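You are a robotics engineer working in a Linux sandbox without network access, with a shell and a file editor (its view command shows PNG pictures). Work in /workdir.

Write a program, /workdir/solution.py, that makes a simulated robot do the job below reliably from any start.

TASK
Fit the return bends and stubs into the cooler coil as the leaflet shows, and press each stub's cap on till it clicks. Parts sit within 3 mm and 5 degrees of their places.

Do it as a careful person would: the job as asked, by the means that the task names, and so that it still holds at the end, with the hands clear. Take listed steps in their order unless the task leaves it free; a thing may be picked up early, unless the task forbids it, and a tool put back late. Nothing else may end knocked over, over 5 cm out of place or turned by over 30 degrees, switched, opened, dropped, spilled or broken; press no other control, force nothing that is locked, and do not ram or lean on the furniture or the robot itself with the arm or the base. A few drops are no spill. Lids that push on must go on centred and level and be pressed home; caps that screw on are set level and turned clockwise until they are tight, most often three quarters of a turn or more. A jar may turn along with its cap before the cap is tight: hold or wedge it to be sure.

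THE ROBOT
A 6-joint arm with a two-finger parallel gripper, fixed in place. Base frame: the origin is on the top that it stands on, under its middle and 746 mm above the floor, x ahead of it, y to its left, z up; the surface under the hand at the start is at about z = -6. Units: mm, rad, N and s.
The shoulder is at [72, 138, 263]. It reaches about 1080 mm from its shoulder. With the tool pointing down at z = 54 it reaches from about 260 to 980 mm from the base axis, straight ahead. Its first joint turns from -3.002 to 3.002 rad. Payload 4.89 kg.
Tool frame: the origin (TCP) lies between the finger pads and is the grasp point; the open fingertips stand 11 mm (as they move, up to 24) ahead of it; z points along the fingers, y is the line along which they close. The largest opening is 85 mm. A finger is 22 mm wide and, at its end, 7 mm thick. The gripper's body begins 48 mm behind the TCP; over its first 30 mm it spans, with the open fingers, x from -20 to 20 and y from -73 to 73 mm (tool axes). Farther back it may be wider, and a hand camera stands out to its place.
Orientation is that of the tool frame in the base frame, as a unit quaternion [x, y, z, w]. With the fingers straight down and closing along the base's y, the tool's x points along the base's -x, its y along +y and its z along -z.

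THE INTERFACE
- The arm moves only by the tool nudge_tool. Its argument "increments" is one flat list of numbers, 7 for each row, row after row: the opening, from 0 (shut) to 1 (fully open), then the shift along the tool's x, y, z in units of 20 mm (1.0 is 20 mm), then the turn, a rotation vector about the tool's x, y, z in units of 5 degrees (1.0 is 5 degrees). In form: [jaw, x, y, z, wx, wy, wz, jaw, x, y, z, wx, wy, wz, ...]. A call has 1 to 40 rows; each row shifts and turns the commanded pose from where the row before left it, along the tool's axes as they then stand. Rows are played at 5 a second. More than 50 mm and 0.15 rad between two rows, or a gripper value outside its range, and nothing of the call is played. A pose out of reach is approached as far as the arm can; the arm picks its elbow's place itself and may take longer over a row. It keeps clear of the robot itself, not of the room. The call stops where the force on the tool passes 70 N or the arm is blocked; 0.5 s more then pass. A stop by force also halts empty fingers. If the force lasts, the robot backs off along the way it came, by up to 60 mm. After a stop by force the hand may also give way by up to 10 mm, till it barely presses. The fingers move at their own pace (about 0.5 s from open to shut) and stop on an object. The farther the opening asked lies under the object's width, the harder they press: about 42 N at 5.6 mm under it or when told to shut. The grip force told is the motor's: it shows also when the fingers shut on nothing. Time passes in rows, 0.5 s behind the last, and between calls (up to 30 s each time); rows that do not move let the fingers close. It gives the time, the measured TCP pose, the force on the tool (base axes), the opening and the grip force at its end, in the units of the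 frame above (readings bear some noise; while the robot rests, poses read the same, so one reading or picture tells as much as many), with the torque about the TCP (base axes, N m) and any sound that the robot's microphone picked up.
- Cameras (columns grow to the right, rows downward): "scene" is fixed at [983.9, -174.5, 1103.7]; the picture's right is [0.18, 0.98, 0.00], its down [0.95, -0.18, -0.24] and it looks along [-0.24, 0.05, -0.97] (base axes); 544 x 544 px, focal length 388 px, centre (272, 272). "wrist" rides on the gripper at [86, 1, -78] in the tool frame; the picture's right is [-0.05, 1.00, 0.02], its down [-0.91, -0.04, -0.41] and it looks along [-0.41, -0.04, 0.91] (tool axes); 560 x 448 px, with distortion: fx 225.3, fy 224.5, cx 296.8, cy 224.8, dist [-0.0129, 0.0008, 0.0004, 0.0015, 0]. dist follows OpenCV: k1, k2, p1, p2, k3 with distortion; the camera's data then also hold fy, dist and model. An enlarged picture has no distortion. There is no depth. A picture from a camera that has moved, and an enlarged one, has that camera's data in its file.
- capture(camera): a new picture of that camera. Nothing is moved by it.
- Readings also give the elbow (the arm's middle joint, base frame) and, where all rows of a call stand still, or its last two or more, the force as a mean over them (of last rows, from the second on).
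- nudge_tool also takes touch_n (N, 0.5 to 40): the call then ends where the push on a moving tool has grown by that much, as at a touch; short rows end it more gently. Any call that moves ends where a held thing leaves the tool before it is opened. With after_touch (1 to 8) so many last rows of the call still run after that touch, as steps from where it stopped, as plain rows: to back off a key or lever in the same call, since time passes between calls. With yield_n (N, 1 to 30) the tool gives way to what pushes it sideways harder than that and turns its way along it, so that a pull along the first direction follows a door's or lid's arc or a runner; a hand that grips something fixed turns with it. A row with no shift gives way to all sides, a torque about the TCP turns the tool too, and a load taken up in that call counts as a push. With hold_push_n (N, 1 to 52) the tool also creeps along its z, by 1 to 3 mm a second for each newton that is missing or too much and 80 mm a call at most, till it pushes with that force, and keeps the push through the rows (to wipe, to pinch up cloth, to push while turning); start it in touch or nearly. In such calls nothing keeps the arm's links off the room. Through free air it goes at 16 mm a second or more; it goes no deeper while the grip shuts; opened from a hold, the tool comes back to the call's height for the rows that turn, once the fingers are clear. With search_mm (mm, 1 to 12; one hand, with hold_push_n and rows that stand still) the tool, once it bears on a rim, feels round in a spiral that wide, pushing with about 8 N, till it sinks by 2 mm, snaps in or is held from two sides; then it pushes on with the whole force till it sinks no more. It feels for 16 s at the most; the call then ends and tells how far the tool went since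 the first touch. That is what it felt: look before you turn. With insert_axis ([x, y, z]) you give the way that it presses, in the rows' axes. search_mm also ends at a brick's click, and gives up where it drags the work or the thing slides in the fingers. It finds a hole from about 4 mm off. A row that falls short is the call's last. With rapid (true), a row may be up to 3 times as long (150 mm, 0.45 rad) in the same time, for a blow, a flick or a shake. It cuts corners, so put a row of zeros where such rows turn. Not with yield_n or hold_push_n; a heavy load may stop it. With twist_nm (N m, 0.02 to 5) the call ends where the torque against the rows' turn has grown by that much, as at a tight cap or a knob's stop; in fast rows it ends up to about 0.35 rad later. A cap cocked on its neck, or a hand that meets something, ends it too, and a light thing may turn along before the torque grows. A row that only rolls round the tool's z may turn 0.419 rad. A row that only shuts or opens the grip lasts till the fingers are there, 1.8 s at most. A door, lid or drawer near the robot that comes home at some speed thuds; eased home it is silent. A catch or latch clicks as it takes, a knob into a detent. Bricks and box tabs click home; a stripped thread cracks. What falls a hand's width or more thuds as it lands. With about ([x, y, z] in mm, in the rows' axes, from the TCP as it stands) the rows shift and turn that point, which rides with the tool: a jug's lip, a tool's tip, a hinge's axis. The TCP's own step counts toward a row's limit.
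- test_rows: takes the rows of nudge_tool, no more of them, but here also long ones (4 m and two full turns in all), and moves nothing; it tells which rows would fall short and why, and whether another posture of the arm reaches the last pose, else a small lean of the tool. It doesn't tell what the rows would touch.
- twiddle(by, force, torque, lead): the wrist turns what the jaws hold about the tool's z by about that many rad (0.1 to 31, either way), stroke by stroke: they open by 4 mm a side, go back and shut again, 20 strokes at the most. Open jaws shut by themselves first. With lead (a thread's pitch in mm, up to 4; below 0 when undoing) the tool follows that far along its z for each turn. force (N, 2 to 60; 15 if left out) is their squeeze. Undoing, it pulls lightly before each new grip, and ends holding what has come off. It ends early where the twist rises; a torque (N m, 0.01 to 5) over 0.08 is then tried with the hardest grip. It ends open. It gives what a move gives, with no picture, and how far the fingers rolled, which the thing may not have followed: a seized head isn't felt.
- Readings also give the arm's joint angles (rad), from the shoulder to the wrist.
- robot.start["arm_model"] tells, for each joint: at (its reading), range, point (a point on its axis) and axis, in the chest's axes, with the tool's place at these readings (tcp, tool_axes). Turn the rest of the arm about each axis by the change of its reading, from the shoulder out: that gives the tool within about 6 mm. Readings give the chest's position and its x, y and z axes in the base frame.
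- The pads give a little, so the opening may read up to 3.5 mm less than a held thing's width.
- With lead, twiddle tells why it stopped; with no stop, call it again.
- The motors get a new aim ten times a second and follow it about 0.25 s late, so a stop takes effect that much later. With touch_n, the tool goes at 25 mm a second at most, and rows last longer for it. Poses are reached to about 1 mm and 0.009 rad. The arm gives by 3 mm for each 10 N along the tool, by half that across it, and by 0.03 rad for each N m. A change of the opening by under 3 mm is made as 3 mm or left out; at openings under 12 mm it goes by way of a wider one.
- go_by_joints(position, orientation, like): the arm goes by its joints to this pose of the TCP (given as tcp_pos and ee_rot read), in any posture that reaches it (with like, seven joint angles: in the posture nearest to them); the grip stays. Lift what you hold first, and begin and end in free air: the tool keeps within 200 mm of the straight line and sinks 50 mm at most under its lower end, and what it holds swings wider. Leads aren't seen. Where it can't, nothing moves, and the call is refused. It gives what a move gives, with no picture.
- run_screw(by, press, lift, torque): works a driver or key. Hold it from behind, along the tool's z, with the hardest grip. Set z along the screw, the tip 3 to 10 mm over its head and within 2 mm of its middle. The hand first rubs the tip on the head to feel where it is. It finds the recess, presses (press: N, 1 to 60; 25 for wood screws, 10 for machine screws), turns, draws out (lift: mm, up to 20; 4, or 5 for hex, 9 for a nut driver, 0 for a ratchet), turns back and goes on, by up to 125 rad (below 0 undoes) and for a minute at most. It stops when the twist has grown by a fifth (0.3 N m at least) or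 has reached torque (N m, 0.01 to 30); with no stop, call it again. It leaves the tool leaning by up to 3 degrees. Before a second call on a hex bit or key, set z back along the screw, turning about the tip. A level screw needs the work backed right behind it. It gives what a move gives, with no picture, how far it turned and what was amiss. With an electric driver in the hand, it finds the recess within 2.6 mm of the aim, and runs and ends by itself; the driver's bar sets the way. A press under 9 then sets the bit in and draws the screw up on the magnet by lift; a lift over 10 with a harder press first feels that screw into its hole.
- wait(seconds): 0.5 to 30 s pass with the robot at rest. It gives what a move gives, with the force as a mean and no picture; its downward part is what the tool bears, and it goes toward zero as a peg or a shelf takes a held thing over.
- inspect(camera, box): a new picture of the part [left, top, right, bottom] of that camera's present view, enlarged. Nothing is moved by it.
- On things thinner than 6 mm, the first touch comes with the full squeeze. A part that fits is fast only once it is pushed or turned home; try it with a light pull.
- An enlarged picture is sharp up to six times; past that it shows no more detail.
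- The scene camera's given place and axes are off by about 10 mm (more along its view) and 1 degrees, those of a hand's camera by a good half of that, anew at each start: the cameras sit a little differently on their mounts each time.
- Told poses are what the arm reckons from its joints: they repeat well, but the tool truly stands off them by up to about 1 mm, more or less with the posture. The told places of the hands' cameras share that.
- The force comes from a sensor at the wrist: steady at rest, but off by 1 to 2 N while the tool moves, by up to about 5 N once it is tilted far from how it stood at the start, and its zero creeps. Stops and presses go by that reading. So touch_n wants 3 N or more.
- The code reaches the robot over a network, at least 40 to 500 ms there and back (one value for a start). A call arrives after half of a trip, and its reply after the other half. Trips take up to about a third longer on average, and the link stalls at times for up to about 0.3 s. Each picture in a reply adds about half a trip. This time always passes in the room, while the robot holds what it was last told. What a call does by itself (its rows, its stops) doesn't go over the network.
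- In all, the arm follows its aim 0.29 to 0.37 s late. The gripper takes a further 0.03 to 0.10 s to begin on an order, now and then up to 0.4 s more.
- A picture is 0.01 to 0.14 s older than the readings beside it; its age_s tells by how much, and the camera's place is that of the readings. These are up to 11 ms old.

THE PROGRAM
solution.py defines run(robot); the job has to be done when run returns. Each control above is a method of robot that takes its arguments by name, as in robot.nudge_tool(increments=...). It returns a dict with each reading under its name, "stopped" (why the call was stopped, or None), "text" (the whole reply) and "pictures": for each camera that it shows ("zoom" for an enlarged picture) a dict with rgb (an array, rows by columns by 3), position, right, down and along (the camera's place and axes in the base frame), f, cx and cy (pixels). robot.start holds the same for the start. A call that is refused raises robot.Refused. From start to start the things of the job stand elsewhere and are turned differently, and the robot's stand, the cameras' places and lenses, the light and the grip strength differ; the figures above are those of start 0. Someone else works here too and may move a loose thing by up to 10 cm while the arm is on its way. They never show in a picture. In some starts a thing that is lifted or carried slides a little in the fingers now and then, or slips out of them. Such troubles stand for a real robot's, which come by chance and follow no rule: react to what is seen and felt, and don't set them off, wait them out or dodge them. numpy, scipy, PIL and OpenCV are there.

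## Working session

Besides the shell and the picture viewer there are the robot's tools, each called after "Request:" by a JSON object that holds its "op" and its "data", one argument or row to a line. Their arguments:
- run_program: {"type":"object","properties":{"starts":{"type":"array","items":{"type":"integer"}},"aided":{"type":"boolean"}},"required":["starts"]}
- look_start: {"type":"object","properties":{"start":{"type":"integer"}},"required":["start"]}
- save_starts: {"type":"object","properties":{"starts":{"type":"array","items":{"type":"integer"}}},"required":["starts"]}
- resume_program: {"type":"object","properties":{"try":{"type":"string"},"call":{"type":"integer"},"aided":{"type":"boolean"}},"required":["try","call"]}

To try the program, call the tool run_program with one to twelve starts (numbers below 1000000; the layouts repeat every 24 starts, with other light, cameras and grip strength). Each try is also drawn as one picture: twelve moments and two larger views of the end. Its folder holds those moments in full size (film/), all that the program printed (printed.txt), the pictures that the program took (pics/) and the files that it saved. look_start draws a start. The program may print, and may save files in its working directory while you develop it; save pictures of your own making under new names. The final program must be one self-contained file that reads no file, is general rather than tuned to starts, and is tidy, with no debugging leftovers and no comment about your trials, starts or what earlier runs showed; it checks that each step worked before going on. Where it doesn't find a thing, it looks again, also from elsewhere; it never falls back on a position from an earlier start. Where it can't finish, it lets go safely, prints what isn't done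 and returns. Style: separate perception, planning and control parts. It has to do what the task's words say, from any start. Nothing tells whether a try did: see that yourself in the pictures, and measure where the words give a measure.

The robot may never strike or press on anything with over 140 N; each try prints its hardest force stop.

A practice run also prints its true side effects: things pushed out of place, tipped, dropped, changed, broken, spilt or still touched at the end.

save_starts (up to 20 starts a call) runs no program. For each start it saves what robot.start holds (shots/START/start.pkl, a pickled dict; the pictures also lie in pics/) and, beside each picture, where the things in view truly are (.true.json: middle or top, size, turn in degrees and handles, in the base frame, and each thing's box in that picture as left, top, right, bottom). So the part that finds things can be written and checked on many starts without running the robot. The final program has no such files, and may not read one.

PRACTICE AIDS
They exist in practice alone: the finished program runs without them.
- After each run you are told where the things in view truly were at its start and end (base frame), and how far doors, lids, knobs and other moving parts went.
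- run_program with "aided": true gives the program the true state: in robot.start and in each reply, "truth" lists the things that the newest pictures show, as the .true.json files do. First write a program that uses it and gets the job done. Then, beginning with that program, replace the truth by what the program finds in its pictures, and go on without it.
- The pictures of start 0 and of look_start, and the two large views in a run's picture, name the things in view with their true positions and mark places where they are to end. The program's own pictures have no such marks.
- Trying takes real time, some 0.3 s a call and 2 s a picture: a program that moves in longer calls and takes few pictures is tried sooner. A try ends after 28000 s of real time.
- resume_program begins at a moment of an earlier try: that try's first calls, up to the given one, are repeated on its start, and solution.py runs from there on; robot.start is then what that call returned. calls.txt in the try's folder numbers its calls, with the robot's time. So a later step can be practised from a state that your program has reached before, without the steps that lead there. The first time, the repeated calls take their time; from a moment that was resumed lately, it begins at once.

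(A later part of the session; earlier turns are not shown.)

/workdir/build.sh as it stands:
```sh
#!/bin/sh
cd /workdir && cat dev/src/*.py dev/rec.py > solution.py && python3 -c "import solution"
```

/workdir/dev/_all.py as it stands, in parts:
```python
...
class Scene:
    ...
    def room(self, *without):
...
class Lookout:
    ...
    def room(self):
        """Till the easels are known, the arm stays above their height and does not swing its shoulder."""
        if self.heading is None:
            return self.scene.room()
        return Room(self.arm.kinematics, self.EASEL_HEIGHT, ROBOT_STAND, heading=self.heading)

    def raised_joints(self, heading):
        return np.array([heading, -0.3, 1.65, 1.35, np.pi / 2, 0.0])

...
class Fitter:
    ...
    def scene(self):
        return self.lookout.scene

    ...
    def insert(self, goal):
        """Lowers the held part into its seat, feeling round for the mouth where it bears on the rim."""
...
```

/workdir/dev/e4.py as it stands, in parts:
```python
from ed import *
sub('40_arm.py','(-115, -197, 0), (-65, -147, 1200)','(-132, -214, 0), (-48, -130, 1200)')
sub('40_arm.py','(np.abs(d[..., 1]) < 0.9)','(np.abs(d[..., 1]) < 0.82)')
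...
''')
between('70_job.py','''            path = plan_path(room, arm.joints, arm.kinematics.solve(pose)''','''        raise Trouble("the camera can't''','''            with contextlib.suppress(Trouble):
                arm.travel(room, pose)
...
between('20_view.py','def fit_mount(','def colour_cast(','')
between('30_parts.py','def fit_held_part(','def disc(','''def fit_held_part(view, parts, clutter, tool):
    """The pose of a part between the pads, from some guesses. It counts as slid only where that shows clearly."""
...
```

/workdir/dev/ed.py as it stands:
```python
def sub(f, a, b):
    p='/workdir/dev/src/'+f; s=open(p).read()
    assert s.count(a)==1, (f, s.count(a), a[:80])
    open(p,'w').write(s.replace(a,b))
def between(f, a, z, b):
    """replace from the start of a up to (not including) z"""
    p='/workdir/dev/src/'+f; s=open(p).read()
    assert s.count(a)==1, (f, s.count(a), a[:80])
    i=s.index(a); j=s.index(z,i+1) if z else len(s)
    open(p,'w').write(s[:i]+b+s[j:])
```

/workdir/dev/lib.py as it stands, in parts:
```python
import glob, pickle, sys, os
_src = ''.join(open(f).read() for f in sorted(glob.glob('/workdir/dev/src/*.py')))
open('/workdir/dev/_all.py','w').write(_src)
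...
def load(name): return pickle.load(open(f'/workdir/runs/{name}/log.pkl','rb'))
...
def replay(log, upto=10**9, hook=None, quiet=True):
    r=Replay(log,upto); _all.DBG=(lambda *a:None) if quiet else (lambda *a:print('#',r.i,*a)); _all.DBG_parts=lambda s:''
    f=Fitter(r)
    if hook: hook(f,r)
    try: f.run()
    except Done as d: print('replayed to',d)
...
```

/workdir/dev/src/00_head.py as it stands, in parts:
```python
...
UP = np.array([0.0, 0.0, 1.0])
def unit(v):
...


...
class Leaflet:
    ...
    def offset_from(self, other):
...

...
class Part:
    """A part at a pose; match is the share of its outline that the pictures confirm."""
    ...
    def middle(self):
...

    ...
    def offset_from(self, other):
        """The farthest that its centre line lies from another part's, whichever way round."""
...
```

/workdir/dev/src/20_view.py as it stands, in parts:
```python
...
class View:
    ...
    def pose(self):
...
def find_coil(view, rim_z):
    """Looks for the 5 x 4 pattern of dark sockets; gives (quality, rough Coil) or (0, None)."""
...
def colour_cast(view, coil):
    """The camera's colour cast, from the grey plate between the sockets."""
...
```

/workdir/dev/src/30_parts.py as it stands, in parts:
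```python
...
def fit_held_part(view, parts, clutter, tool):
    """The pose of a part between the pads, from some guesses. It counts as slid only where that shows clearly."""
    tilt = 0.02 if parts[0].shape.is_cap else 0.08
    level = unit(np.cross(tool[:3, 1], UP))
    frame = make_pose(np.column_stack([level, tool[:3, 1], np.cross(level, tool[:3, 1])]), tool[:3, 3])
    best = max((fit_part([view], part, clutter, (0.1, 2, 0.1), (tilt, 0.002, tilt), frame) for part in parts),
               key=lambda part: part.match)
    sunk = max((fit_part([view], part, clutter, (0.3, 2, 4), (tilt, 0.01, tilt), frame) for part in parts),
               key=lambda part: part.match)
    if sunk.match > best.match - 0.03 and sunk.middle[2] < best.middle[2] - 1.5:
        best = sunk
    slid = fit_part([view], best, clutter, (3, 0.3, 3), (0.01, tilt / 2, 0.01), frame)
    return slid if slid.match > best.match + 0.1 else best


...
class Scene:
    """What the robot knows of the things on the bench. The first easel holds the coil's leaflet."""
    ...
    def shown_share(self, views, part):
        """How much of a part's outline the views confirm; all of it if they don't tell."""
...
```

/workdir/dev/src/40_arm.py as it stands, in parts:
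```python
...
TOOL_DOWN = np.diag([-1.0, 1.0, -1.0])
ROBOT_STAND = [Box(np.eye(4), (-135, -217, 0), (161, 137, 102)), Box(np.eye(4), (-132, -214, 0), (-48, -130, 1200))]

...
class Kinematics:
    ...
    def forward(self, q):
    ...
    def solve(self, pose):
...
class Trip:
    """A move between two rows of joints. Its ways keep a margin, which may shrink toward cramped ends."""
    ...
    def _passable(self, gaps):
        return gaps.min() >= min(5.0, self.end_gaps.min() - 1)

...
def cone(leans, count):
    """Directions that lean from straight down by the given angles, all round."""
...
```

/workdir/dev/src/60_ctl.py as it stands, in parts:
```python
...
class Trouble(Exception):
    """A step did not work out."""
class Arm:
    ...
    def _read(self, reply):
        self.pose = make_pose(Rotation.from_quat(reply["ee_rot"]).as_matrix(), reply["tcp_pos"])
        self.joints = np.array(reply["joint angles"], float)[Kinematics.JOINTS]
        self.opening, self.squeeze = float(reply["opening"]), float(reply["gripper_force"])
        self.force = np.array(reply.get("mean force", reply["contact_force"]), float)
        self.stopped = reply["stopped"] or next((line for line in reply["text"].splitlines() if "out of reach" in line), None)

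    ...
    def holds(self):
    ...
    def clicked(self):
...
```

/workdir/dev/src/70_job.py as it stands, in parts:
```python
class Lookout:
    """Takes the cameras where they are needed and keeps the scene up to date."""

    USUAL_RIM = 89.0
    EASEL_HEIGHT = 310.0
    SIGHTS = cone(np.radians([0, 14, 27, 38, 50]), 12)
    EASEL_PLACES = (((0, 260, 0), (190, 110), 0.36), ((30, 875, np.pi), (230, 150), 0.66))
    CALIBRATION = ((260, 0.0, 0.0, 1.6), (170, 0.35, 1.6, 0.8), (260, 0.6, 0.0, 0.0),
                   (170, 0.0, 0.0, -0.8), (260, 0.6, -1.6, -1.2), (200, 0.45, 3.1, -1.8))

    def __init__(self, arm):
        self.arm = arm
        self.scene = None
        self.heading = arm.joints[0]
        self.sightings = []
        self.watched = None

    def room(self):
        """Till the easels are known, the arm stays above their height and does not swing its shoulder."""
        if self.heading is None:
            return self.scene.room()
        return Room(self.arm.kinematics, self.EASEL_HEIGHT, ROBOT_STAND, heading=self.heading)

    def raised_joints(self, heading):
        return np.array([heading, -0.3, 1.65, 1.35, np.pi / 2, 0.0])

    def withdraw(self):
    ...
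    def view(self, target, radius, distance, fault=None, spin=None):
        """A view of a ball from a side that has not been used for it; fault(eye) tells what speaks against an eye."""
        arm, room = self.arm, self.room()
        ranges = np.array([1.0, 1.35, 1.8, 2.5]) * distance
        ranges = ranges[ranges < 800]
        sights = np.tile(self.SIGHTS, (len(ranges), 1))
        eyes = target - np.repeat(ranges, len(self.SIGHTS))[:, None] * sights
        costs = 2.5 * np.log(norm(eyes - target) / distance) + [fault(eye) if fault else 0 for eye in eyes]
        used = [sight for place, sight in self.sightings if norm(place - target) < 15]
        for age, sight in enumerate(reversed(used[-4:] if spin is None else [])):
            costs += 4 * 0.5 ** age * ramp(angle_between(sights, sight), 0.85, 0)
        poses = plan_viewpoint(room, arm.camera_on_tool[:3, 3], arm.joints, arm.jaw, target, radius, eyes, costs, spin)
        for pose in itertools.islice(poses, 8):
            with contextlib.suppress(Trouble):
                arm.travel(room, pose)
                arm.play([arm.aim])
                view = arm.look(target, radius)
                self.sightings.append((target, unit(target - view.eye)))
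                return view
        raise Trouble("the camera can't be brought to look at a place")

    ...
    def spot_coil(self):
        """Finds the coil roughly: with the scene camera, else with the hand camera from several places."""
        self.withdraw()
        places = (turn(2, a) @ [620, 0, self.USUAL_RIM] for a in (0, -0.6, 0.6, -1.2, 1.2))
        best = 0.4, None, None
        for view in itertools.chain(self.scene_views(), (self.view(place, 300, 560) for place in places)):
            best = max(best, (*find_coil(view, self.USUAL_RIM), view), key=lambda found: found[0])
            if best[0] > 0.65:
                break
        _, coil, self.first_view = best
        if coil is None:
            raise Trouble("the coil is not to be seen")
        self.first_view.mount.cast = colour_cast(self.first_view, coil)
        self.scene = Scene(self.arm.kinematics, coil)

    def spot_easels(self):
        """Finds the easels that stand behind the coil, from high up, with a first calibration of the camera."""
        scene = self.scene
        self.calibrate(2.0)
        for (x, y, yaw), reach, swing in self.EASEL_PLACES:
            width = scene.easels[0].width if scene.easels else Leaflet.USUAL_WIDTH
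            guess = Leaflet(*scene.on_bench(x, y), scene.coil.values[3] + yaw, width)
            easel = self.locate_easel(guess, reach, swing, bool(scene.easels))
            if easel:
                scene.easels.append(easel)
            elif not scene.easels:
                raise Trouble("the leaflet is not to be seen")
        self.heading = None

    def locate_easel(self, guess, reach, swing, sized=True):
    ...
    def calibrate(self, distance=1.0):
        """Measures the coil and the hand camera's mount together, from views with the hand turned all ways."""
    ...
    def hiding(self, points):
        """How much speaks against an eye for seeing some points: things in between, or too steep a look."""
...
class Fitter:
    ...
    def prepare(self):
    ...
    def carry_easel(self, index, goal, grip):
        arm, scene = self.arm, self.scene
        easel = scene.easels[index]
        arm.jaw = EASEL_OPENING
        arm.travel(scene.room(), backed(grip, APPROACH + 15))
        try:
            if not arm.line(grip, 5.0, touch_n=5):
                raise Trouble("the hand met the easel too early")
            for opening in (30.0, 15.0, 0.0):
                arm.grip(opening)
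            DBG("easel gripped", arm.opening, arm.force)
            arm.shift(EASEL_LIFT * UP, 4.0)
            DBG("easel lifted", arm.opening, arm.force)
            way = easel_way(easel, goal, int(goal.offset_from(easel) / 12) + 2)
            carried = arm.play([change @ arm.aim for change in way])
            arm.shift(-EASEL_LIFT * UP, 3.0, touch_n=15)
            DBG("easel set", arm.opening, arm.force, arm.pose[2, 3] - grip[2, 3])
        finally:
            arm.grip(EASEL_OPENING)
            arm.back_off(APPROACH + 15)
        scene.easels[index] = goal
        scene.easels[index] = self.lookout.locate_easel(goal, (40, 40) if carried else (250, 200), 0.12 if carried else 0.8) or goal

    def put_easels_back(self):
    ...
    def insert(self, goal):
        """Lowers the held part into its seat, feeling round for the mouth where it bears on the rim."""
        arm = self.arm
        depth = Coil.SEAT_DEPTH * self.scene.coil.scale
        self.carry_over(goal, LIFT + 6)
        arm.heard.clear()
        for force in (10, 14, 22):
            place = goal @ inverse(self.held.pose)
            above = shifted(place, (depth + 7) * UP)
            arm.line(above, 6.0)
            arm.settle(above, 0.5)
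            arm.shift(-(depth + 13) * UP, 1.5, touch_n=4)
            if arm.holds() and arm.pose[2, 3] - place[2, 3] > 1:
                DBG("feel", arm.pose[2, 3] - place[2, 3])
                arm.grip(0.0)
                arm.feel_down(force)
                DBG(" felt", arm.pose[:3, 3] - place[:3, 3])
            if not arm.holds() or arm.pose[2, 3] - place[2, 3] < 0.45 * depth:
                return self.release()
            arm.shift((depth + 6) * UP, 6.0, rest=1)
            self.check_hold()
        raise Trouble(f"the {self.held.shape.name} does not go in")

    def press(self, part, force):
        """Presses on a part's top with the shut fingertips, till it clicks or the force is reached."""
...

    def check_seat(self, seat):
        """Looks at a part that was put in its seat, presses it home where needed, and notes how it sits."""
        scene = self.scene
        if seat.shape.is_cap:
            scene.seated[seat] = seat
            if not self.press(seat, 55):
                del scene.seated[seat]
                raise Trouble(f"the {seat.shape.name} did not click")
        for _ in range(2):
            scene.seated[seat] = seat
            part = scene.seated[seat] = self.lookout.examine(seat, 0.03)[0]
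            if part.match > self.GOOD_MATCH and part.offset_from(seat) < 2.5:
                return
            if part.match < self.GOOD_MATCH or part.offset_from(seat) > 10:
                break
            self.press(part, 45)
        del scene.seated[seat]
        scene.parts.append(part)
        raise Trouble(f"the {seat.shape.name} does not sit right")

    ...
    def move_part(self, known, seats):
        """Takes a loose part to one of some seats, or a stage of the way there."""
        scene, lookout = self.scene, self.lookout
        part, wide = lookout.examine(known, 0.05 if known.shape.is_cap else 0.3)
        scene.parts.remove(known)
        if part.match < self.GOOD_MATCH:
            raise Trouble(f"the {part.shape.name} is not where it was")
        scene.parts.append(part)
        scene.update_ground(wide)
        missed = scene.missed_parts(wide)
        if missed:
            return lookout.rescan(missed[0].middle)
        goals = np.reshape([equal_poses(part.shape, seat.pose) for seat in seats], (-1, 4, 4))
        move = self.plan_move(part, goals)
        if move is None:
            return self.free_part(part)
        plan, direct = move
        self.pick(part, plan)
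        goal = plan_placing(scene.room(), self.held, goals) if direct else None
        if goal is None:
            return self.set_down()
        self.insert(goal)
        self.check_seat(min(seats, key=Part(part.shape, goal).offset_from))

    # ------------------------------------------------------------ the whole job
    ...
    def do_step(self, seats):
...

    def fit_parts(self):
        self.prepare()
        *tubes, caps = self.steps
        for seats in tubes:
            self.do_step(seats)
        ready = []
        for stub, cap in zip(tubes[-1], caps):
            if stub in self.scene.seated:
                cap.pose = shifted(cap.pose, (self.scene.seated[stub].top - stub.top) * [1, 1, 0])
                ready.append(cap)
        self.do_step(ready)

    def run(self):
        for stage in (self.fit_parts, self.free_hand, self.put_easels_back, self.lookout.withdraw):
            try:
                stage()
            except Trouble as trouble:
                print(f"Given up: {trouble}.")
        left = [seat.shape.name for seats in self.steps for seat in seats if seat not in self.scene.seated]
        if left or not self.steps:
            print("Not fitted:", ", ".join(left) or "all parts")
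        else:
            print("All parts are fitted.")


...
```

```bash
cd /workdir && cat > dev/t2.py <<'E'
import sys; sys.path.insert(0,'/workdir/dev')
from lib import *
log=load('016_start14')
for i,(n,kw,o) in enumerate(log): print(i,n,o.get('tcp_pos'),o.get('joint angles'))
f=replay(log,upto=4); print(f.scene.coil.values)
log=load('016_start7')
for i in (244,245,246,247,719,720): o=log[i][2]; print(i,o['tcp_pos'],o['opening'],o['gripper_force'],o['contact_force'],o['joint angles'])
f=replay(log); a=f.arm; room=f.scene.room()
pickle.dump((f.scene,a.joints),open('/tmp/s7.pkl','wb'))
goal=f.lookout.raised_joints(a.joints[0])
t=Trip(room,a.joints,goal,50.); print(t.end_gaps, a.kinematics.solve(a.kinematics.forward(goal)))
E
python3 dev/t2.py; sed -n 1,30p dev/t_plan.py
```

```text
0 start [293.4, 319.8, 353.1] [0.595, -0.265, 0.0, 2.037, 1.772, 1.571, 0.595]
1 nudge_tool [280.2, 310.6, 512.6] [0.597, -0.3, 0.0, 1.649, 1.349, 1.574, 0.002]
2 inspect None None
3 nudge_tool [439.3, 152.1, 466.3] [0.522, -0.049, 0.0, 1.738, 1.299, 2.484, -1.14]
4 nudge_tool [439.2, 152.0, 466.4] [0.522, -0.051, 0.0, 1.738, 1.3, 2.482, -1.141]
5 inspect None None
6 nudge_tool [439.2, 152.0, 466.4] [0.522, -0.051, 0.0, 1.738, 1.3, 2.482, -1.141]
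7 nudge_tool [302.3, 295.1, 513.0] [0.522, -0.298, 0.0, 1.649, 1.349, 1.569, 0.0]
replayed to 5
[ 726.7  -335.55   89.      0.73   46.54]
244 [573.0, -81.8, 139.1] 13.6 16.6 [1.0, 0.1, 0.5] [-0.419, 0.319, 0.0, 2.063, 2.377, 1.571, 1.246]
245 [572.6, -81.7, 139.3] 13.3 40.8 [-1.5, 0.9, 1.1] [-0.419, 0.321, 0.0, 2.059, 2.367, 1.573, 1.25]
246 [570.8, -80.9, 145.3] 0.0 32.8 [0.7, 0.1, 0.6] [-0.421, 0.302, 0.0, 2.073, 2.381, 1.569, 1.239]
247 [570.7, -80.9, 145.2] 26.7 0.1 [0.8, 0.4, -0.7] [-0.421, 0.302, 0.0, 2.073, 2.381, 1.569, 1.239]
719 [300.6, 245.5, 260.0] 50.5 0.0 [1.5, -0.3, 1.2] [0.752, -0.236, 0.0, 2.377, 2.204, 2.086, -0.124]
720 [277.9, 264.5, 312.6] 50.5 0.0 [1.5, 0.3, -0.1] [0.841, -0.295, 0.0, 2.253, 1.97, 2.089, -0.023]
Looking again: the arm stopped on its way (stopped in row 8: the held thing left the tool; the commanded pose is now the measured one).
Looking again: the arm stopped on its way (stopped in row 21: the held thing left the tool; the commanded pose is now the measured one).
Given up: the camera can't be brought to look at a place.
Given up: there is no clear way for the arm.
All parts are fitted.
[-7.66 -9.41] (array([ 0.84, -0.3 ,  1.65,  1.35,  1.57,  0.  ]), np.True_)
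import sys,time; sys.path.insert(0,'/workdir/dev')
from t_parts import *
L=pickle.load(open('dev/layouts.pkl','rb'))
st=pickle.load(open('shots/0/start.pkl','rb')); kin=Kinematics(st)
LINKS=((1, 2), (3, 7), (5, 10), (6, 12), (8, 13), (9, 14), (11, 15), (16, 17), (18, 19))
def leaf(t):
    W=t['size'][0]; F=make_pose(turn(2,np.radians(t['yaw'])),[*t['centre'][:2],t['foot_top_z'][0]])
    return Leaflet(*at(F,(0,-.237*W,0)),np.radians(t['yaw']),W)
if __name__=='__main__':
    print(kin.range, kin.tool, kin.wrist); print(L[0]['coil'],L[8]['coil']); print([(k,len([t for t in L[k]['things'] if t['name'] in NAMES])) for k in sorted(L)])
```

View /workdir/v/layouts.png

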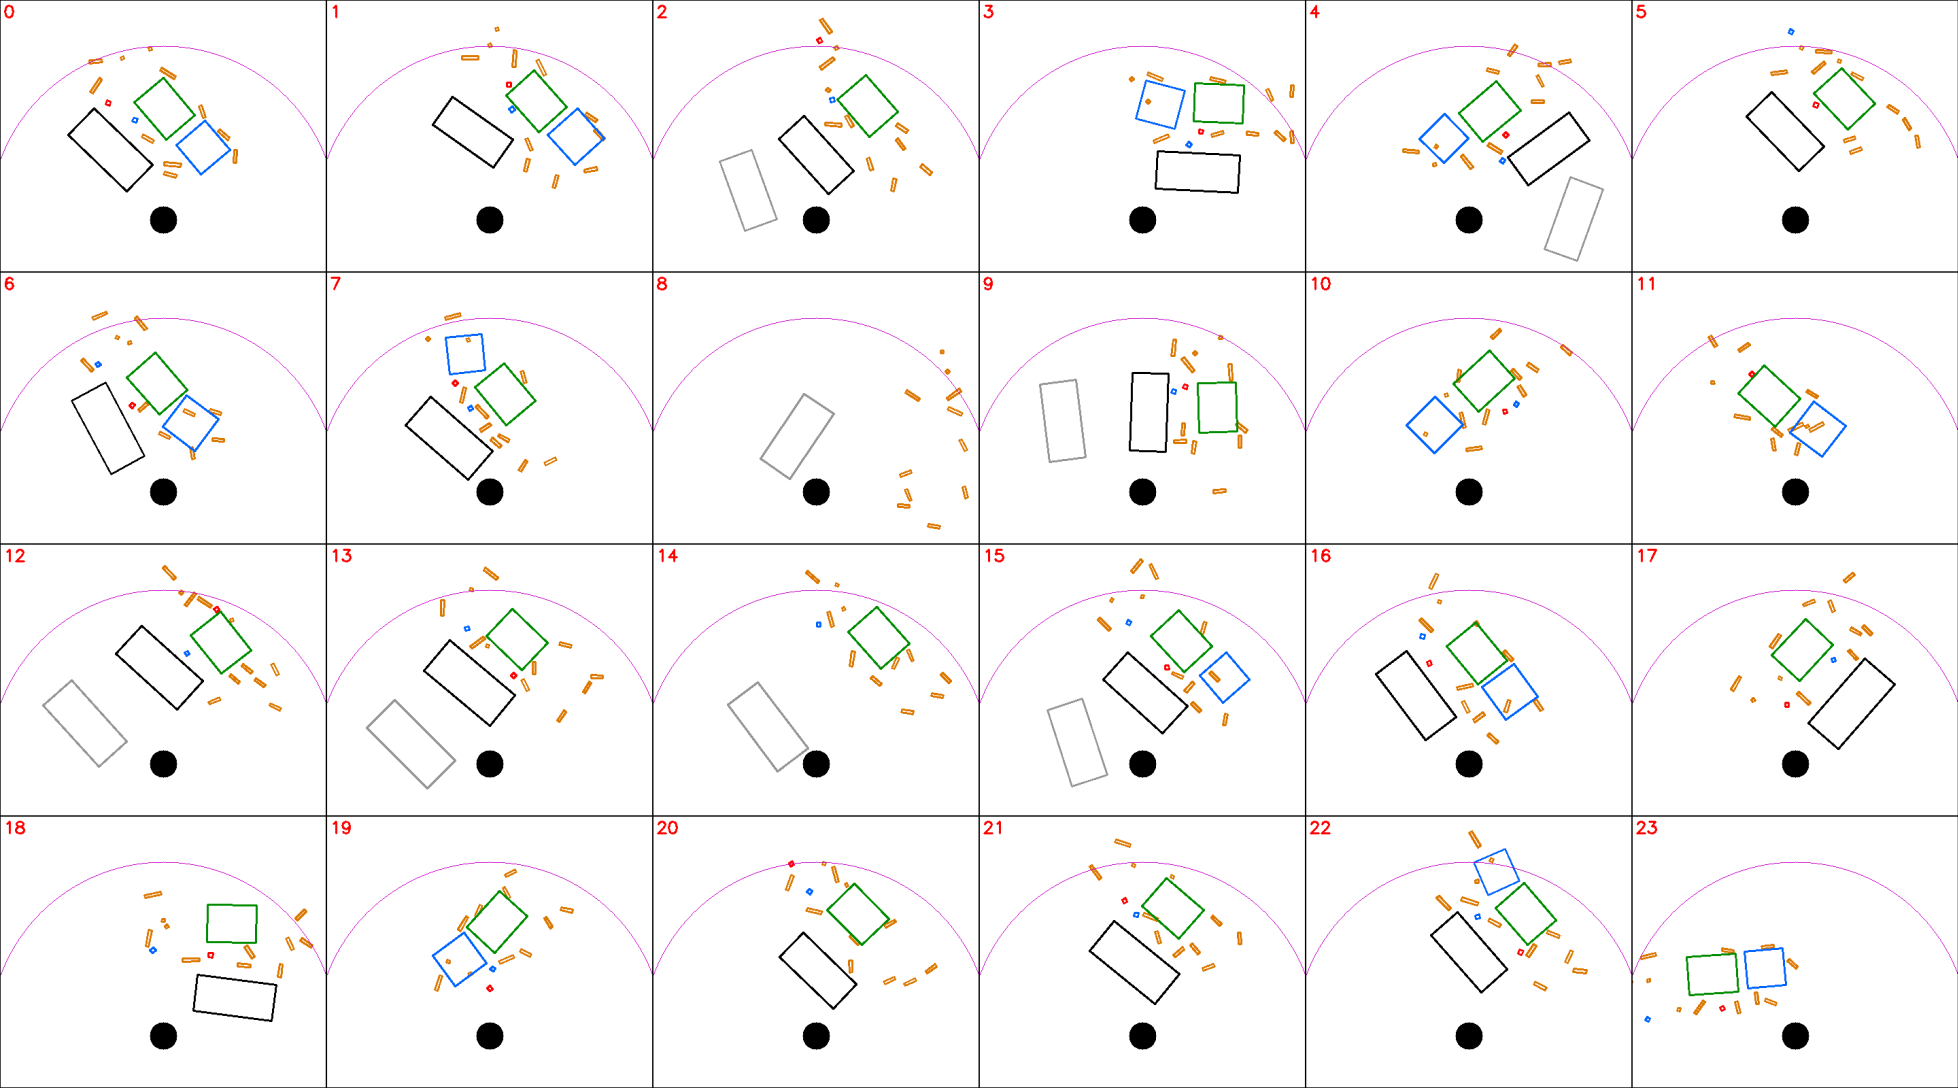

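```bash
cd /workdir && cat > dev/e5.py <<'E'
from ed import *
sub('40_arm.py','(-132, -214, 0), (-48, -130, 1200)','(-127, -209, 0), (-53, -135, 1200)')
sub('40_arm.py','min(5.0, self.end_gaps.min() - 1)','min(5.0, self.end_gaps.min() - 2)')
sub('70_job.py','[heading, -0.3, 1.65, 1.35, np.pi / 2, 0.0]','[heading, -0.15, 1.5, 1.35, np.pi / 2, 0.0]')
sub('70_job.py','''        ranges = np.array([1.0, 1.35, 1.8, 2.5]) * distance
        ranges = ranges[ranges < 800]
        sights = np.tile(self.SIGHTS, (len(ranges), 1))
        eyes = target - np.repeat(ranges, len(self.SIGHTS))[:, None] * sights
''','''        if self.heading is None:
            ranges, sights = distance * 1.35 ** np.arange(4), cone(np.radians([0, 14, 27, 38, 50]), 12)
        else:
            ranges, sights = distance * 1.2 ** np.arange(7), cone(np.radians([0, 14, 26, 36, 44, 51, 57]), 20)
        eyes = (target - ranges[ranges < 1000, None, None] * sights).reshape(-1, 3)
        sights = unit(target - eyes)
''')
sub('70_job.py','''    SIGHTS = cone(np.radians([0, 14, 27, 38, 50]), 12)
''','')
sub('70_job.py','''        self.watched = None
''','')
sub('70_job.py','''        _, coil, self.first_view = best
''','''        _, coil, view = best
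''')
sub('70_job.py','''        self.first_view.mount.cast = colour_cast(self.first_view, coil)
''','')
sub('70_job.py','''        _, coil, view = best
        if coil is None:
            raise Trouble("the coil is not to be seen")
        self.scene = Scene(self.arm.kinematics, coil)
''','''        if best[1] is None:
            raise Trouble("the coil is not to be seen")
        self.scene = Scene(self.arm.kinematics, best[1])
''')
sub('70_job.py','best = 0.4, None, None','best = 0.4, None')
sub('70_job.py','(*find_coil(view, self.USUAL_RIM), view)','find_coil(view, self.USUAL_RIM)')
sub('70_job.py','''        self.calibrate(2.0)
''','''        with contextlib.suppress(Trouble):
            self.calibrate(2.0)
''')
sub('70_job.py','''        scene.easels[index] = self.lookout.locate_easel(goal, (40, 40) if carried else (250, 200), 0.12 if carried else 0.8) or goal
''','''        reach, swing = ((40, 40), 0.12) if carried else ((250, 200), 0.8)
        with contextlib.suppress(Trouble):
            scene.easels[index] = self.lookout.locate_easel(goal, reach, swing) or goal
''')
sub('70_job.py','arm.holds() and arm.pose[2, 3] - place[2, 3] > 1:','arm.holds() and arm.pose[2, 3] - place[2, 3] > 3:')
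sub('30_parts.py','best.match + 0.1 else best','best.match + 0.15 else best')
between('70_job.py','    def fit_parts(','    def run(self','''    def recheck(self):
        """Looks over the fitted parts once more; those that have left their seats count as loose again."""
        scene = self.scene
        top = scene.coil.pose[:3, 3] + 25 * UP
        views = [self.lookout.view(top, 170, 330, self.lookout.hiding(scene.coil.sockets)) for _ in range(3)]
        for seat, part in list(scene.seated.items()):
            if scene.shown_share(views, part) < 0.5:
                DBG("recheck", seat.shape.name, scene.shown_share(views, part))
                with contextlib.suppress(Trouble):
                    self.check_seat(seat)

    def fit_parts(self):
        self.prepare()
        *tubes, caps = self.steps
        seated = self.scene.seated
        for _ in range(2):
            for seats in tubes:
                self.do_step(seats)
            self.do_step([cap for stub, cap in zip(tubes[-1], caps) if stub in seated])
            count = len(seated)
            self.recheck()
            if len(seated) == count:
                break

''')
sub('70_job.py','''        scene = self.scene
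        if seat.shape.is_cap:
            scene.seated[seat] = seat
            if not self.press(seat, 55):
                del scene.seated[seat]
                raise Trouble(f"the {seat.shape.name} did not click")
        for _ in range(2):''','''        scene = self.scene
        for _ in range(2):''')
sub('70_job.py','''    def check_seat(self, seat):''','''    def click_cap(self, seat):
        """Presses a cap that sits on its stub till it clicks."""
        scene = self.scene
        for force in (48, 58):
            if self.arm.clicked() or self.press(scene.seated[seat], force):
                return
        scene.parts.append(scene.seated.pop(seat))
        raise Trouble(f"the {seat.shape.name} did not click")

    def check_seat(self, seat):''')
sub('70_job.py','''        self.check_seat(min(seats, key=Part(part.shape, goal).offset_from))
''','''        seat = min(seats, key=Part(part.shape, goal).offset_from)
        self.check_seat(seat)
        if seat.shape.is_cap:
            self.click_cap(seat)
''')
sub('70_job.py','part.offset_from(seat) < 2.5:','part.offset_from(seat) < (4.5 if seat.shape.is_cap else 2.5):')
E
cd dev && python3 e5.py && cd .. && cat > dev/rec.py <<'E'


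import pickle as _pickle, time as _time, traceback as _tb, sys as _sys
class _Rec:
    def __init__(s, robot):
        s._r = robot; s.start = robot.start; s.Refused = robot.Refused; s.log = [('start', {}, robot.start)]
    def __getattr__(s, name):
        f = getattr(s._r, name)
        def call(**kw):
            o = f(**kw); s.log.append((name, kw, o))
            hs = [l for l in o['text'].splitlines() if l.startswith('heard')]
            if hs or (o['stopped'] and 'as much as was asked' not in o['stopped'] and 'it sank' not in o['stopped']) or 'out of reach' in o['text']:
                print('   #%d' % (len(s.log) - 1), hs, (o['stopped'] or 'OUT OF REACH' * ('out of reach' in o['text'])).split(';')[0], o.get('tcp_pos'))
            return o
        return call
_run = run
_REC = [None]
def DBG(*a):
    print('#%d' % (len(_REC[0].log) - 1), *[np.round(x, 2).tolist() if isinstance(x, (np.ndarray, float, np.floating)) else x for x in a])
def run(robot):
    r = _REC[0] = _Rec(robot); t = _time.process_time(); out = _sys.stdout
    with open('dbg.txt', 'w') as f:
        import builtins; p = builtins.print; globals()['print'] = lambda *a: p(*a, file=f)
        try: _run(r)
        except Exception: print(_tb.format_exc()); p('CRASH')
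        finally:
            _pickle.dump(r.log, open('log.pkl', 'wb')); print('cpu', round(_time.process_time() - t), 'calls', len(r.log))
def DBG_parts(scene):
    n = [sum(p.shape is s for p in (*scene.parts, *scene.seated)) for s in scene.kit.shapes]
    return str(n) + ' '.join('%s%s m%.2f t%d' % (p.shape.name, p.middle.astype(int), p.match, np.degrees(p.tilt)) for p in scene.parts if p.match < 0.7 or p.tilt > 0.3)
E
cat > pr.sh <<'E'
#!/bin/bash
for d in $(ls -dv /workdir/runs/$1*); do echo "== $(basename $d)"; grep -v '^ *$' $d/dbg.txt | grep -Ev ' (0\.[0-9]|1\.[0-3])/[0-9]+ None| feel | felt .*, -?[01]\.[0-9]*\]|heard: snap|easel 0\.[5-9]|easel (gripped|lifted|set)|calibrated.* 0\.[0-3][0-9]*$|(survey|rescan).*\[3, 6, 1, 1, 1, 1\]$|confirm 0\.[6-9]|^cpu|on its way \(stopped in row [0-9]*: the held' | sed 's/; the commanded pose is now the measured one//' | cut -c1-150 | head -${2:-30}; done
E
./build.sh; du -sh runs; df -h /workdir | tail -1
```

```text
2.1G	runs
/dev/vda        252G  3.6G   78G   5% /
```

Request:
{"op": "run_program", "data": {
  "starts": [14,8,4,5,6,9],
  "aided": true
}}

```text
start 14: the program ran to its end; ended at 174 s after 99 calls; force stops 0; side effects: none; picture: runs/017_start14/film.png
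truly, at the start (base frame, mm): long return bend middle [1050.0, 18.0, 21.0], turned -131.0 degrees; short return bend middle [633.0, -500.0, 23.0], turned -159.0 degrees; short return bend middle [499.0, -319.0, 21.0], turned -131.0 degrees; short return bend middle [422.0, -642.0, 21.0], turned -99.0 degrees; long return bend middle [615.0, -191.0, 21.0], turned 170.0 degrees; short return bend middle [593.0, -421.0, 21.0], turned -26.0 degrees; short return bend middle [515.0, -688.0, 21.0], turned 44.0 degrees; short return bend middle [336.0, -484.0, 21.0], turned -99.0 degrees; long return bend middle [825.0, -78.0, 21.0], turned -163.0 degrees; short copper stub middle [880.0, -147.0, 28.0], turned 27.0 degrees; long copper stub middle [1007.0, -112.0, 42.0], turned 68.0 degrees; blue stub cap middle [797.0, -14.0, 2.0], turned -91.0 degrees; die set leaflet middle [257.0, 255.0, 133.0], turned -143.0 degrees
truly, at the end (base frame, mm): long return bend middle [1050.0, 18.0, 21.0], turned -131.0 degrees; short return bend middle [633.0, -500.0, 23.0], turned -159.0 degrees; short return bend middle [499.0, -319.0, 21.0], turned -131.0 degrees; short return bend middle [422.0, -642.0, 21.0], turned -99.0 degrees; long return bend middle [615.0, -191.0, 21.0], turned 170.0 degrees; short return bend middle [593.0, -421.0, 21.0], turned -26.0 degrees; short return bend middle [515.0, -688.0, 21.0], turned 44.0 degrees; short return bend middle [336.0, -484.0, 21.0], turned -99.0 degrees; long return bend middle [825.0, -78.0, 21.0], turned -163.0 degrees; short copper stub middle [880.0, -147.0, 28.0], turned 27.0 degrees; long copper stub middle [1007.0, -112.0, 42.0], turned 68.0 degrees; blue stub cap middle [797.0, -14.0, 2.0], turned -91.0 degrees

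start 8: the program ran to its end; ended at 85 s after 55 calls; force stops 0; side effects: none; picture: runs/017_start8/film.png
truly, at the start (base frame, mm): long return bend middle [570.0, -511.0, 25.0], turned 56.0 degrees; short return bend middle [-123.0, -625.0, 25.0], turned -100.0 degrees; short return bend middle [156.0, -475.0, 25.0], turned -68.0 degrees; short return bend middle [307.0, -780.0, 25.0], turned 27.0 degrees; long return bend middle [575.0, -730.0, 30.0], turned -54.0 degrees; short return bend middle [43.0, -489.0, 25.0], turned 22.0 degrees; short return bend middle [57.0, -790.0, 25.0], turned -165.0 degrees; short return bend middle [-14.0, -464.0, 25.0], turned 86.0 degrees; long return bend middle [485.0, -736.0, 25.0], turned -114.0 degrees; short copper stub middle [802.0, -668.0, 28.0], turned 92.0 degrees; long copper stub middle [697.0, -695.0, 47.0], turned 135.0 degrees; die set leaflet middle [353.0, 100.0, 131.0], turned 146.0 degrees
truly, at the end (base frame, mm): long return bend middle [570.0, -511.0, 25.0], turned 56.0 degrees; short return bend middle [-123.0, -625.0, 25.0], turned -100.0 degrees; short return bend middle [156.0, -475.0, 25.0], turned -68.0 degrees; short return bend middle [307.0, -780.0, 25.0], turned 27.0 degrees; long return bend middle [575.0, -730.0, 30.0], turned -54.0 degrees; short return bend middle [43.0, -489.0, 25.0], turned 22.0 degrees; short return bend middle [57.0, -790.0, 25.0], turned -165.0 degrees; short return bend middle [-14.0, -464.0, 25.0], turned 86.0 degrees; long return bend middle [485.0, -736.0, 25.0], turned -114.0 degrees; short copper stub middle [802.0, -668.0, 28.0], turned 92.0 degrees; long copper stub middle [697.0, -695.0, 47.0], turned 135.0 degrees

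start 4: the program ran to its end; ended at 827 s after 632 calls; force stops 0; side effects: none; picture: runs/017_start4/film.png
truly, at the start (base frame, mm): long return bend middle [437.0, -140.0, 24.0], turned 59.0 degrees; short return bend middle [881.0, -402.0, 27.0], turned 92.0 degrees; short return bend middle [896.0, -510.0, 24.0], turned -79.0 degrees; short return bend middle [686.0, -366.0, 24.0], turned -90.0 degrees; long return bend middle [368.0, 10.0, 24.0], turned 39.0 degrees; short return bend middle [957.0, -232.0, 24.0], turned 144.0 degrees; short return bend middle [849.0, -128.0, 24.0], turned -104.0 degrees; short return bend middle [795.0, -378.0, 29.0], turned 27.0 degrees; long return bend middle [423.0, 307.0, 24.0], turned 86.0 degrees; short copper stub middle [353.0, 181.0, 27.0], turned -82.0 degrees; long copper stub middle [447.0, 173.0, 46.0], turned 139.0 degrees; red stub cap middle [509.0, -196.0, 6.0], turned -43.0 degrees; blue stub cap middle [373.0, -179.0, 6.0], turned 144.0 degrees; coil leaflet middle [436.0, -423.0, 125.0], turned 126.0 degrees; die set leaflet middle [64.0, -556.0, 125.0], turned -20.0 degrees
truly, at the end (base frame, mm): long return bend middle [655.0, -189.0, 104.0], turned 85.0 degrees; short return bend middle [716.0, -75.0, 104.0], turned 130.0 degrees; short return bend middle [606.0, -168.0, 104.0], turned -51.0 degrees; short return bend middle [615.0, -66.0, 104.0], turned 40.0 degrees; long return bend middle [667.0, -54.0, 104.0], turned -95.0 degrees; short return bend middle [544.0, -94.0, 104.0], turned 130.0 degrees; short return bend middle [707.0, -177.0, 104.0], turned 40.0 degrees; short return bend middle [584.0, -30.0, 104.0], turned 40.0 degrees; long return bend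 middle [661.0, -122.0, 104.0], turned -5.0 degrees; short copper stub middle [762.0, -131.0, 106.0], turned -111.0 degrees; long copper stub middle [639.0, 16.0, 121.0], turned 124.0 degrees; red stub cap middle [762.0, -131.0, 131.0], turned -72.0 degrees; blue stub cap middle [639.0, 16.0, 160.0], turned -141.0 degrees

start 5: the program ran to its end; ended at 958 s after 663 calls; force stops 0; side effects: none; picture: runs/017_start5/film.png
truly, at the start (base frame, mm): long return bend middle [839.0, 84.0, 20.0], turned -82.0 degrees; short return bend middle [427.0, -322.0, 21.0], turned 110.0 degrees; short return bend middle [486.0, -288.0, 21.0], turned 107.0 degrees; short return bend middle [567.0, -592.0, 21.0], turned -148.0 degrees; long return bend middle [865.0, -125.0, 25.0], turned 130.0 degrees; short return bend middle [645.0, -520.0, 21.0], turned 58.0 degrees; short return bend middle [820.0, -329.0, 21.0], turned 62.0 degrees; short return bend middle [475.0, -648.0, 21.0], turned 13.0 degrees; long return bend middle [950.0, -151.0, 25.0], turned -94.0 degrees; short copper stub middle [900.0, -233.0, 23.0], turned -106.0 degrees; long copper stub middle [970.0, -34.0, 42.0], turned 148.0 degrees; red stub cap middle [668.0, -109.0, 2.0], turned 160.0 degrees; blue stub cap middle [1056.0, 22.0, 2.0], turned 155.0 degrees; coil leaflet middle [528.0, 52.0, 121.0], turned 44.0 degrees
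truly, at the end (base frame, mm): long return bend middle [687.0, -284.0, 99.0], turned -92.0 degrees; short return bend middle [638.0, -232.0, 99.0], turned -137.0 degrees; short return bend middle [707.0, -167.0, 99.0], turned -137.0 degrees; short return bend middle [739.0, -236.0, 99.0], turned -47.0 degrees; long return bend middle [619.0, -282.0, 99.0], turned 178.0 degrees; short return bend middle [634.0, -333.0, 99.0], turned 134.0 degrees; short return bend middle [735.0, -337.0, 99.0], turned -137.0 degrees; short return bend middle [773.0, -203.0, 99.0], turned -47.0 degrees; long return bend middle [754.0, -286.0, 99.0], turned -2.0 degrees; short copper stub middle [683.0, -385.0, 102.0], turned -166.0 degrees; long copper stub middle [822.0, -256.0, 116.0], turned 137.0 degrees; red stub cap middle [683.0, -385.0, 127.0], turned 160.0 degrees; blue stub cap middle [822.0, -256.0, 155.0], turned 111.0 degrees

start 6: the program ran to its end; ended at 919 s after 652 calls; force stops 0; side effects: none; picture: runs/017_start6/film.png
truly, at the start (base frame, mm): long return bend middle [951.0, 118.0, 18.0], turned -140.0 degrees; short return bend middle [483.0, -276.0, 18.0], turned 73.0 degrees; short return bend middle [359.0, -8.0, 18.0], turned 64.0 degrees; short return bend middle [480.0, -138.0, 23.0], turned 66.0 degrees; long return bend middle [730.0, 402.0, 18.0], turned 44.0 degrees; short return bend middle [265.0, -155.0, 21.0], turned 10.0 degrees; short return bend middle [509.0, 106.0, 18.0], turned 134.0 degrees; short return bend middle [334.0, -291.0, 18.0], turned -94.0 degrees; long return bend middle [992.0, 336.0, 18.0], turned 113.0 degrees; short copper stub middle [878.0, 242.0, 26.0], turned 154.0 degrees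; long copper stub middle [850.0, 178.0, 40.0], turned -167.0 degrees; red stub cap middle [518.0, 165.0, 0.0], turned -43.0 degrees; blue stub cap middle [734.0, 345.0, 0.0], turned 126.0 degrees; bend rack middle [424.0, -146.0, 2.0], turned 53.0 degrees
truly, at the end (base frame, mm): long return bend middle [547.0, 17.0, 95.0], turned 176.0 degrees; short return bend middle [560.0, -34.0, 95.0], turned 132.0 degrees; short return bend middle [566.0, 65.0, 95.0], turned -139.0 degrees; short return bend middle [637.0, 127.0, 95.0], turned 42.0 degrees; long return bend middle [613.0, 13.0, 95.0], turned -94.0 degrees; short return bend middle [659.0, -40.0, 95.0], turned 41.0 degrees; short return bend middle [665.0, 59.0, 95.0], turned 131.0 degrees; short return bend middle [700.0, 89.0, 95.0], turned -49.0 degrees; long return bend middle [678.0, 8.0, 95.0], turned 176.0 degrees; short copper stub middle [607.0, -86.0, 98.0], turned 129.0 degrees; long copper stub middle [746.0, 37.0, 112.0], turned 178.0 degrees; red stub cap middle [607.0, -86.0, 122.0], turned -58.0 degrees; blue stub cap middle [746.0, 37.0, 150.0], turned 96.0 degrees

start 9: the program ran to its end; ended at 566 s after 362 calls; force stops 0; side effects: coil bend7 is still touched; picture: runs/017_start9/film.png
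truly, at the start (base frame, mm): long return bend middle [693.0, -467.0, 30.0], turned -176.0 degrees; short return bend middle [390.0, -216.0, 27.0], turned -2.0 degrees; short return bend middle [295.0, -272.0, 27.0], turned 172.0 degrees; short return bend middle [327.0, -200.0, 27.0], turned -88.0 degrees; long return bend middle [823.0, -166.0, 27.0], turned -6.0 degrees; short return bend middle [326.0, -517.0, 32.0], turned 179.0 degrees; short return bend middle [401.0, -526.0, 27.0], turned -130.0 degrees; short return bend middle [64.0, -409.0, 27.0], turned 96.0 degrees; long return bend middle [732.0, -242.0, 27.0], turned 39.0 degrees; short copper stub middle [795.0, -279.0, 29.0], turned -133.0 degrees; long copper stub middle [877.0, -415.0, 49.0], turned 84.0 degrees; red stub cap middle [617.0, -228.0, 7.0], turned -11.0 degrees; blue stub cap middle [592.0, -167.0, 7.0], turned -12.0 degrees; coil leaflet middle [481.0, -36.0, 130.0], turned -2.0 degrees; die set leaflet middle [436.0, 421.0, 130.0], turned -173.0 degrees
truly, at the end (base frame, mm): long return bend middle [435.0, -339.0, 109.0], turned 137.0 degrees; short return bend middle [560.0, -385.0, 109.0], turned -89.0 degrees; short return bend middle [295.0, -272.0, 27.0], turned 172.0 degrees; short return bend middle [327.0, -200.0, 27.0], turned -88.0 degrees; long return bend middle [537.0, -436.0, 109.0], turned -44.0 degrees; short return bend middle [326.0, -517.0, 32.0], turned 179.0 degrees; short return bend middle [412.0, -389.0, 109.0], turned -89.0 degrees; short return bend middle [164.0, -418.0, 510.0], turned -1.0 degrees; long return bend middle [486.0, -387.0, 109.0], turned -134.0 degrees; short copper stub middle [795.0, -279.0, 29.0], turned -133.0 degrees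; long copper stub middle [877.0, -415.0, 49.0], turned 84.0 degrees; red stub cap middle [617.0, -228.0, 7.0], turned -11.0 degrees; blue stub cap middle [592.0, -167.0, 7.0], turned -12.0 degrees
```

```bash
cd /workdir && ./pr.sh 017
```

```text
== 017_start4
#116 survey [3, 6, 1, 1, 1, 1]long stub[447 172  43] m0.66 t0
#313 examined short bend [880.29, -402.48, 28.18] 0.84 tilt 5.77 moved 2.07
#505 examined long stub [447.84, 172.47, 44.92] 0.77 tilt 0.9 moved 1.71
#567 examined red cap [761.7, -131.76, 133.2] 0.92 tilt 0.21 moved 2.02
All parts are fitted.
== 017_start5
#32 easel 0.48 [591.22, -10.08, 0.78]
#116 survey [3, 6, 1, 1, 1, 1]long stub[969 -34  42] m0.68 t1
#124 examined long bend [950.19, -150.45, 24.87] 0.84 tilt 0.47 moved 2.54
#246 plan short bend [820, -328, 20] 1.5/15 1.7/15
#261 set down True [318.87, -381.33, 19.64]
#526 examined long stub [968.9, -32.96, 40.61] 0.77 tilt 2.16 moved 3.34
All parts are fitted.
== 017_start6
#116 survey [3, 6, 1, 1, 1, 1]short stub[877 239  23] m0.67 t5
   #391 [] stopped in row 26: the held thing left the tool [563.6, 68.2, 152.6]
#402 rescan [563, 68, 152] [3, 6, 1, 1, 1, 1]short stub[877 239  23] m0.67 t5
#418 no low way
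#485 examined long stub [849.99, 177.85, 37.99] 0.74 tilt 1.1 moved 3.88
#524 examined short stub [877.87, 241.47, 24.28] 0.77 tilt 1.21 moved 4.63
#632 examined red cap [606.05, -85.51, 123.38] 0.91 tilt 0.16 moved 2.13
All parts are fitted.
== 017_start8
#53 no view [239.29, -63.89, 1.22] the camera can't be brought to look at a place
#53 shift easel 1 [412.3, 181.2, 1.22, 2.53, 412.98] None
Given up: the camera can't be brought to look at a place.
   #55 [] OUT OF REACH [-126.6, 306.7, 281.6]
Given up: the arm stopped on its way (out of reach, approached as far as the arm can: row 2 (row 2: the arm would meet the robot's body; short by 33.0
Not fitted: all parts
== 017_start9
#116 survey [3, 6, 1, 1, 1, 1]short bend[ 325 -517   30] m0.69 t1 long stub[ 877 -416   47] m0.59 t0 short stub[ 794 -279   28] m0.63 t0
#243 examined short bend [400.66, -525.59, 26.33] 0.96 tilt 0.89 moved 2.15
#314 examined short bend [63.14, -409.62, 26.96] 0.95 tilt 0.4 moved 2.56
#326 no low way
   #327 [] stopped in row 7: the held thing left the tool [70.1, -409.7, 211.6]
#337 rescan [70, -409, 211] [3, 6, 1, 1, 1, 1]short bend[  -8 -535    3] m0.84 t91 short bend[ 325 -517   30] m0.69 t1 long stub[ 877 -416   47] m0.59
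#345 examined short bend [-6.51, -535.0, 7.15] 0.97 tilt 91.36 moved 4.59
#345 plan short bend [-6, -535, 7] 3.8/38 3.4/38
#361 no low way
Looking again: there is no clear way for the arm.
#361 no low way
Given up: there is no clear way for the arm.
#361 no low way
Given up: there is no clear way for the arm.
Not fitted: short bend, short bend, short bend, short bend, short stub, long stub, red cap, blue cap
== 017_start14
#59 shift easel 1 [197.02, 337.04, -5.48, 3.78, 439.96] [283.6, 370.72, -5.48, -2.23, 439.96]
Given up: the camera can't be brought to look at a place.
Not fitted: all parts
```

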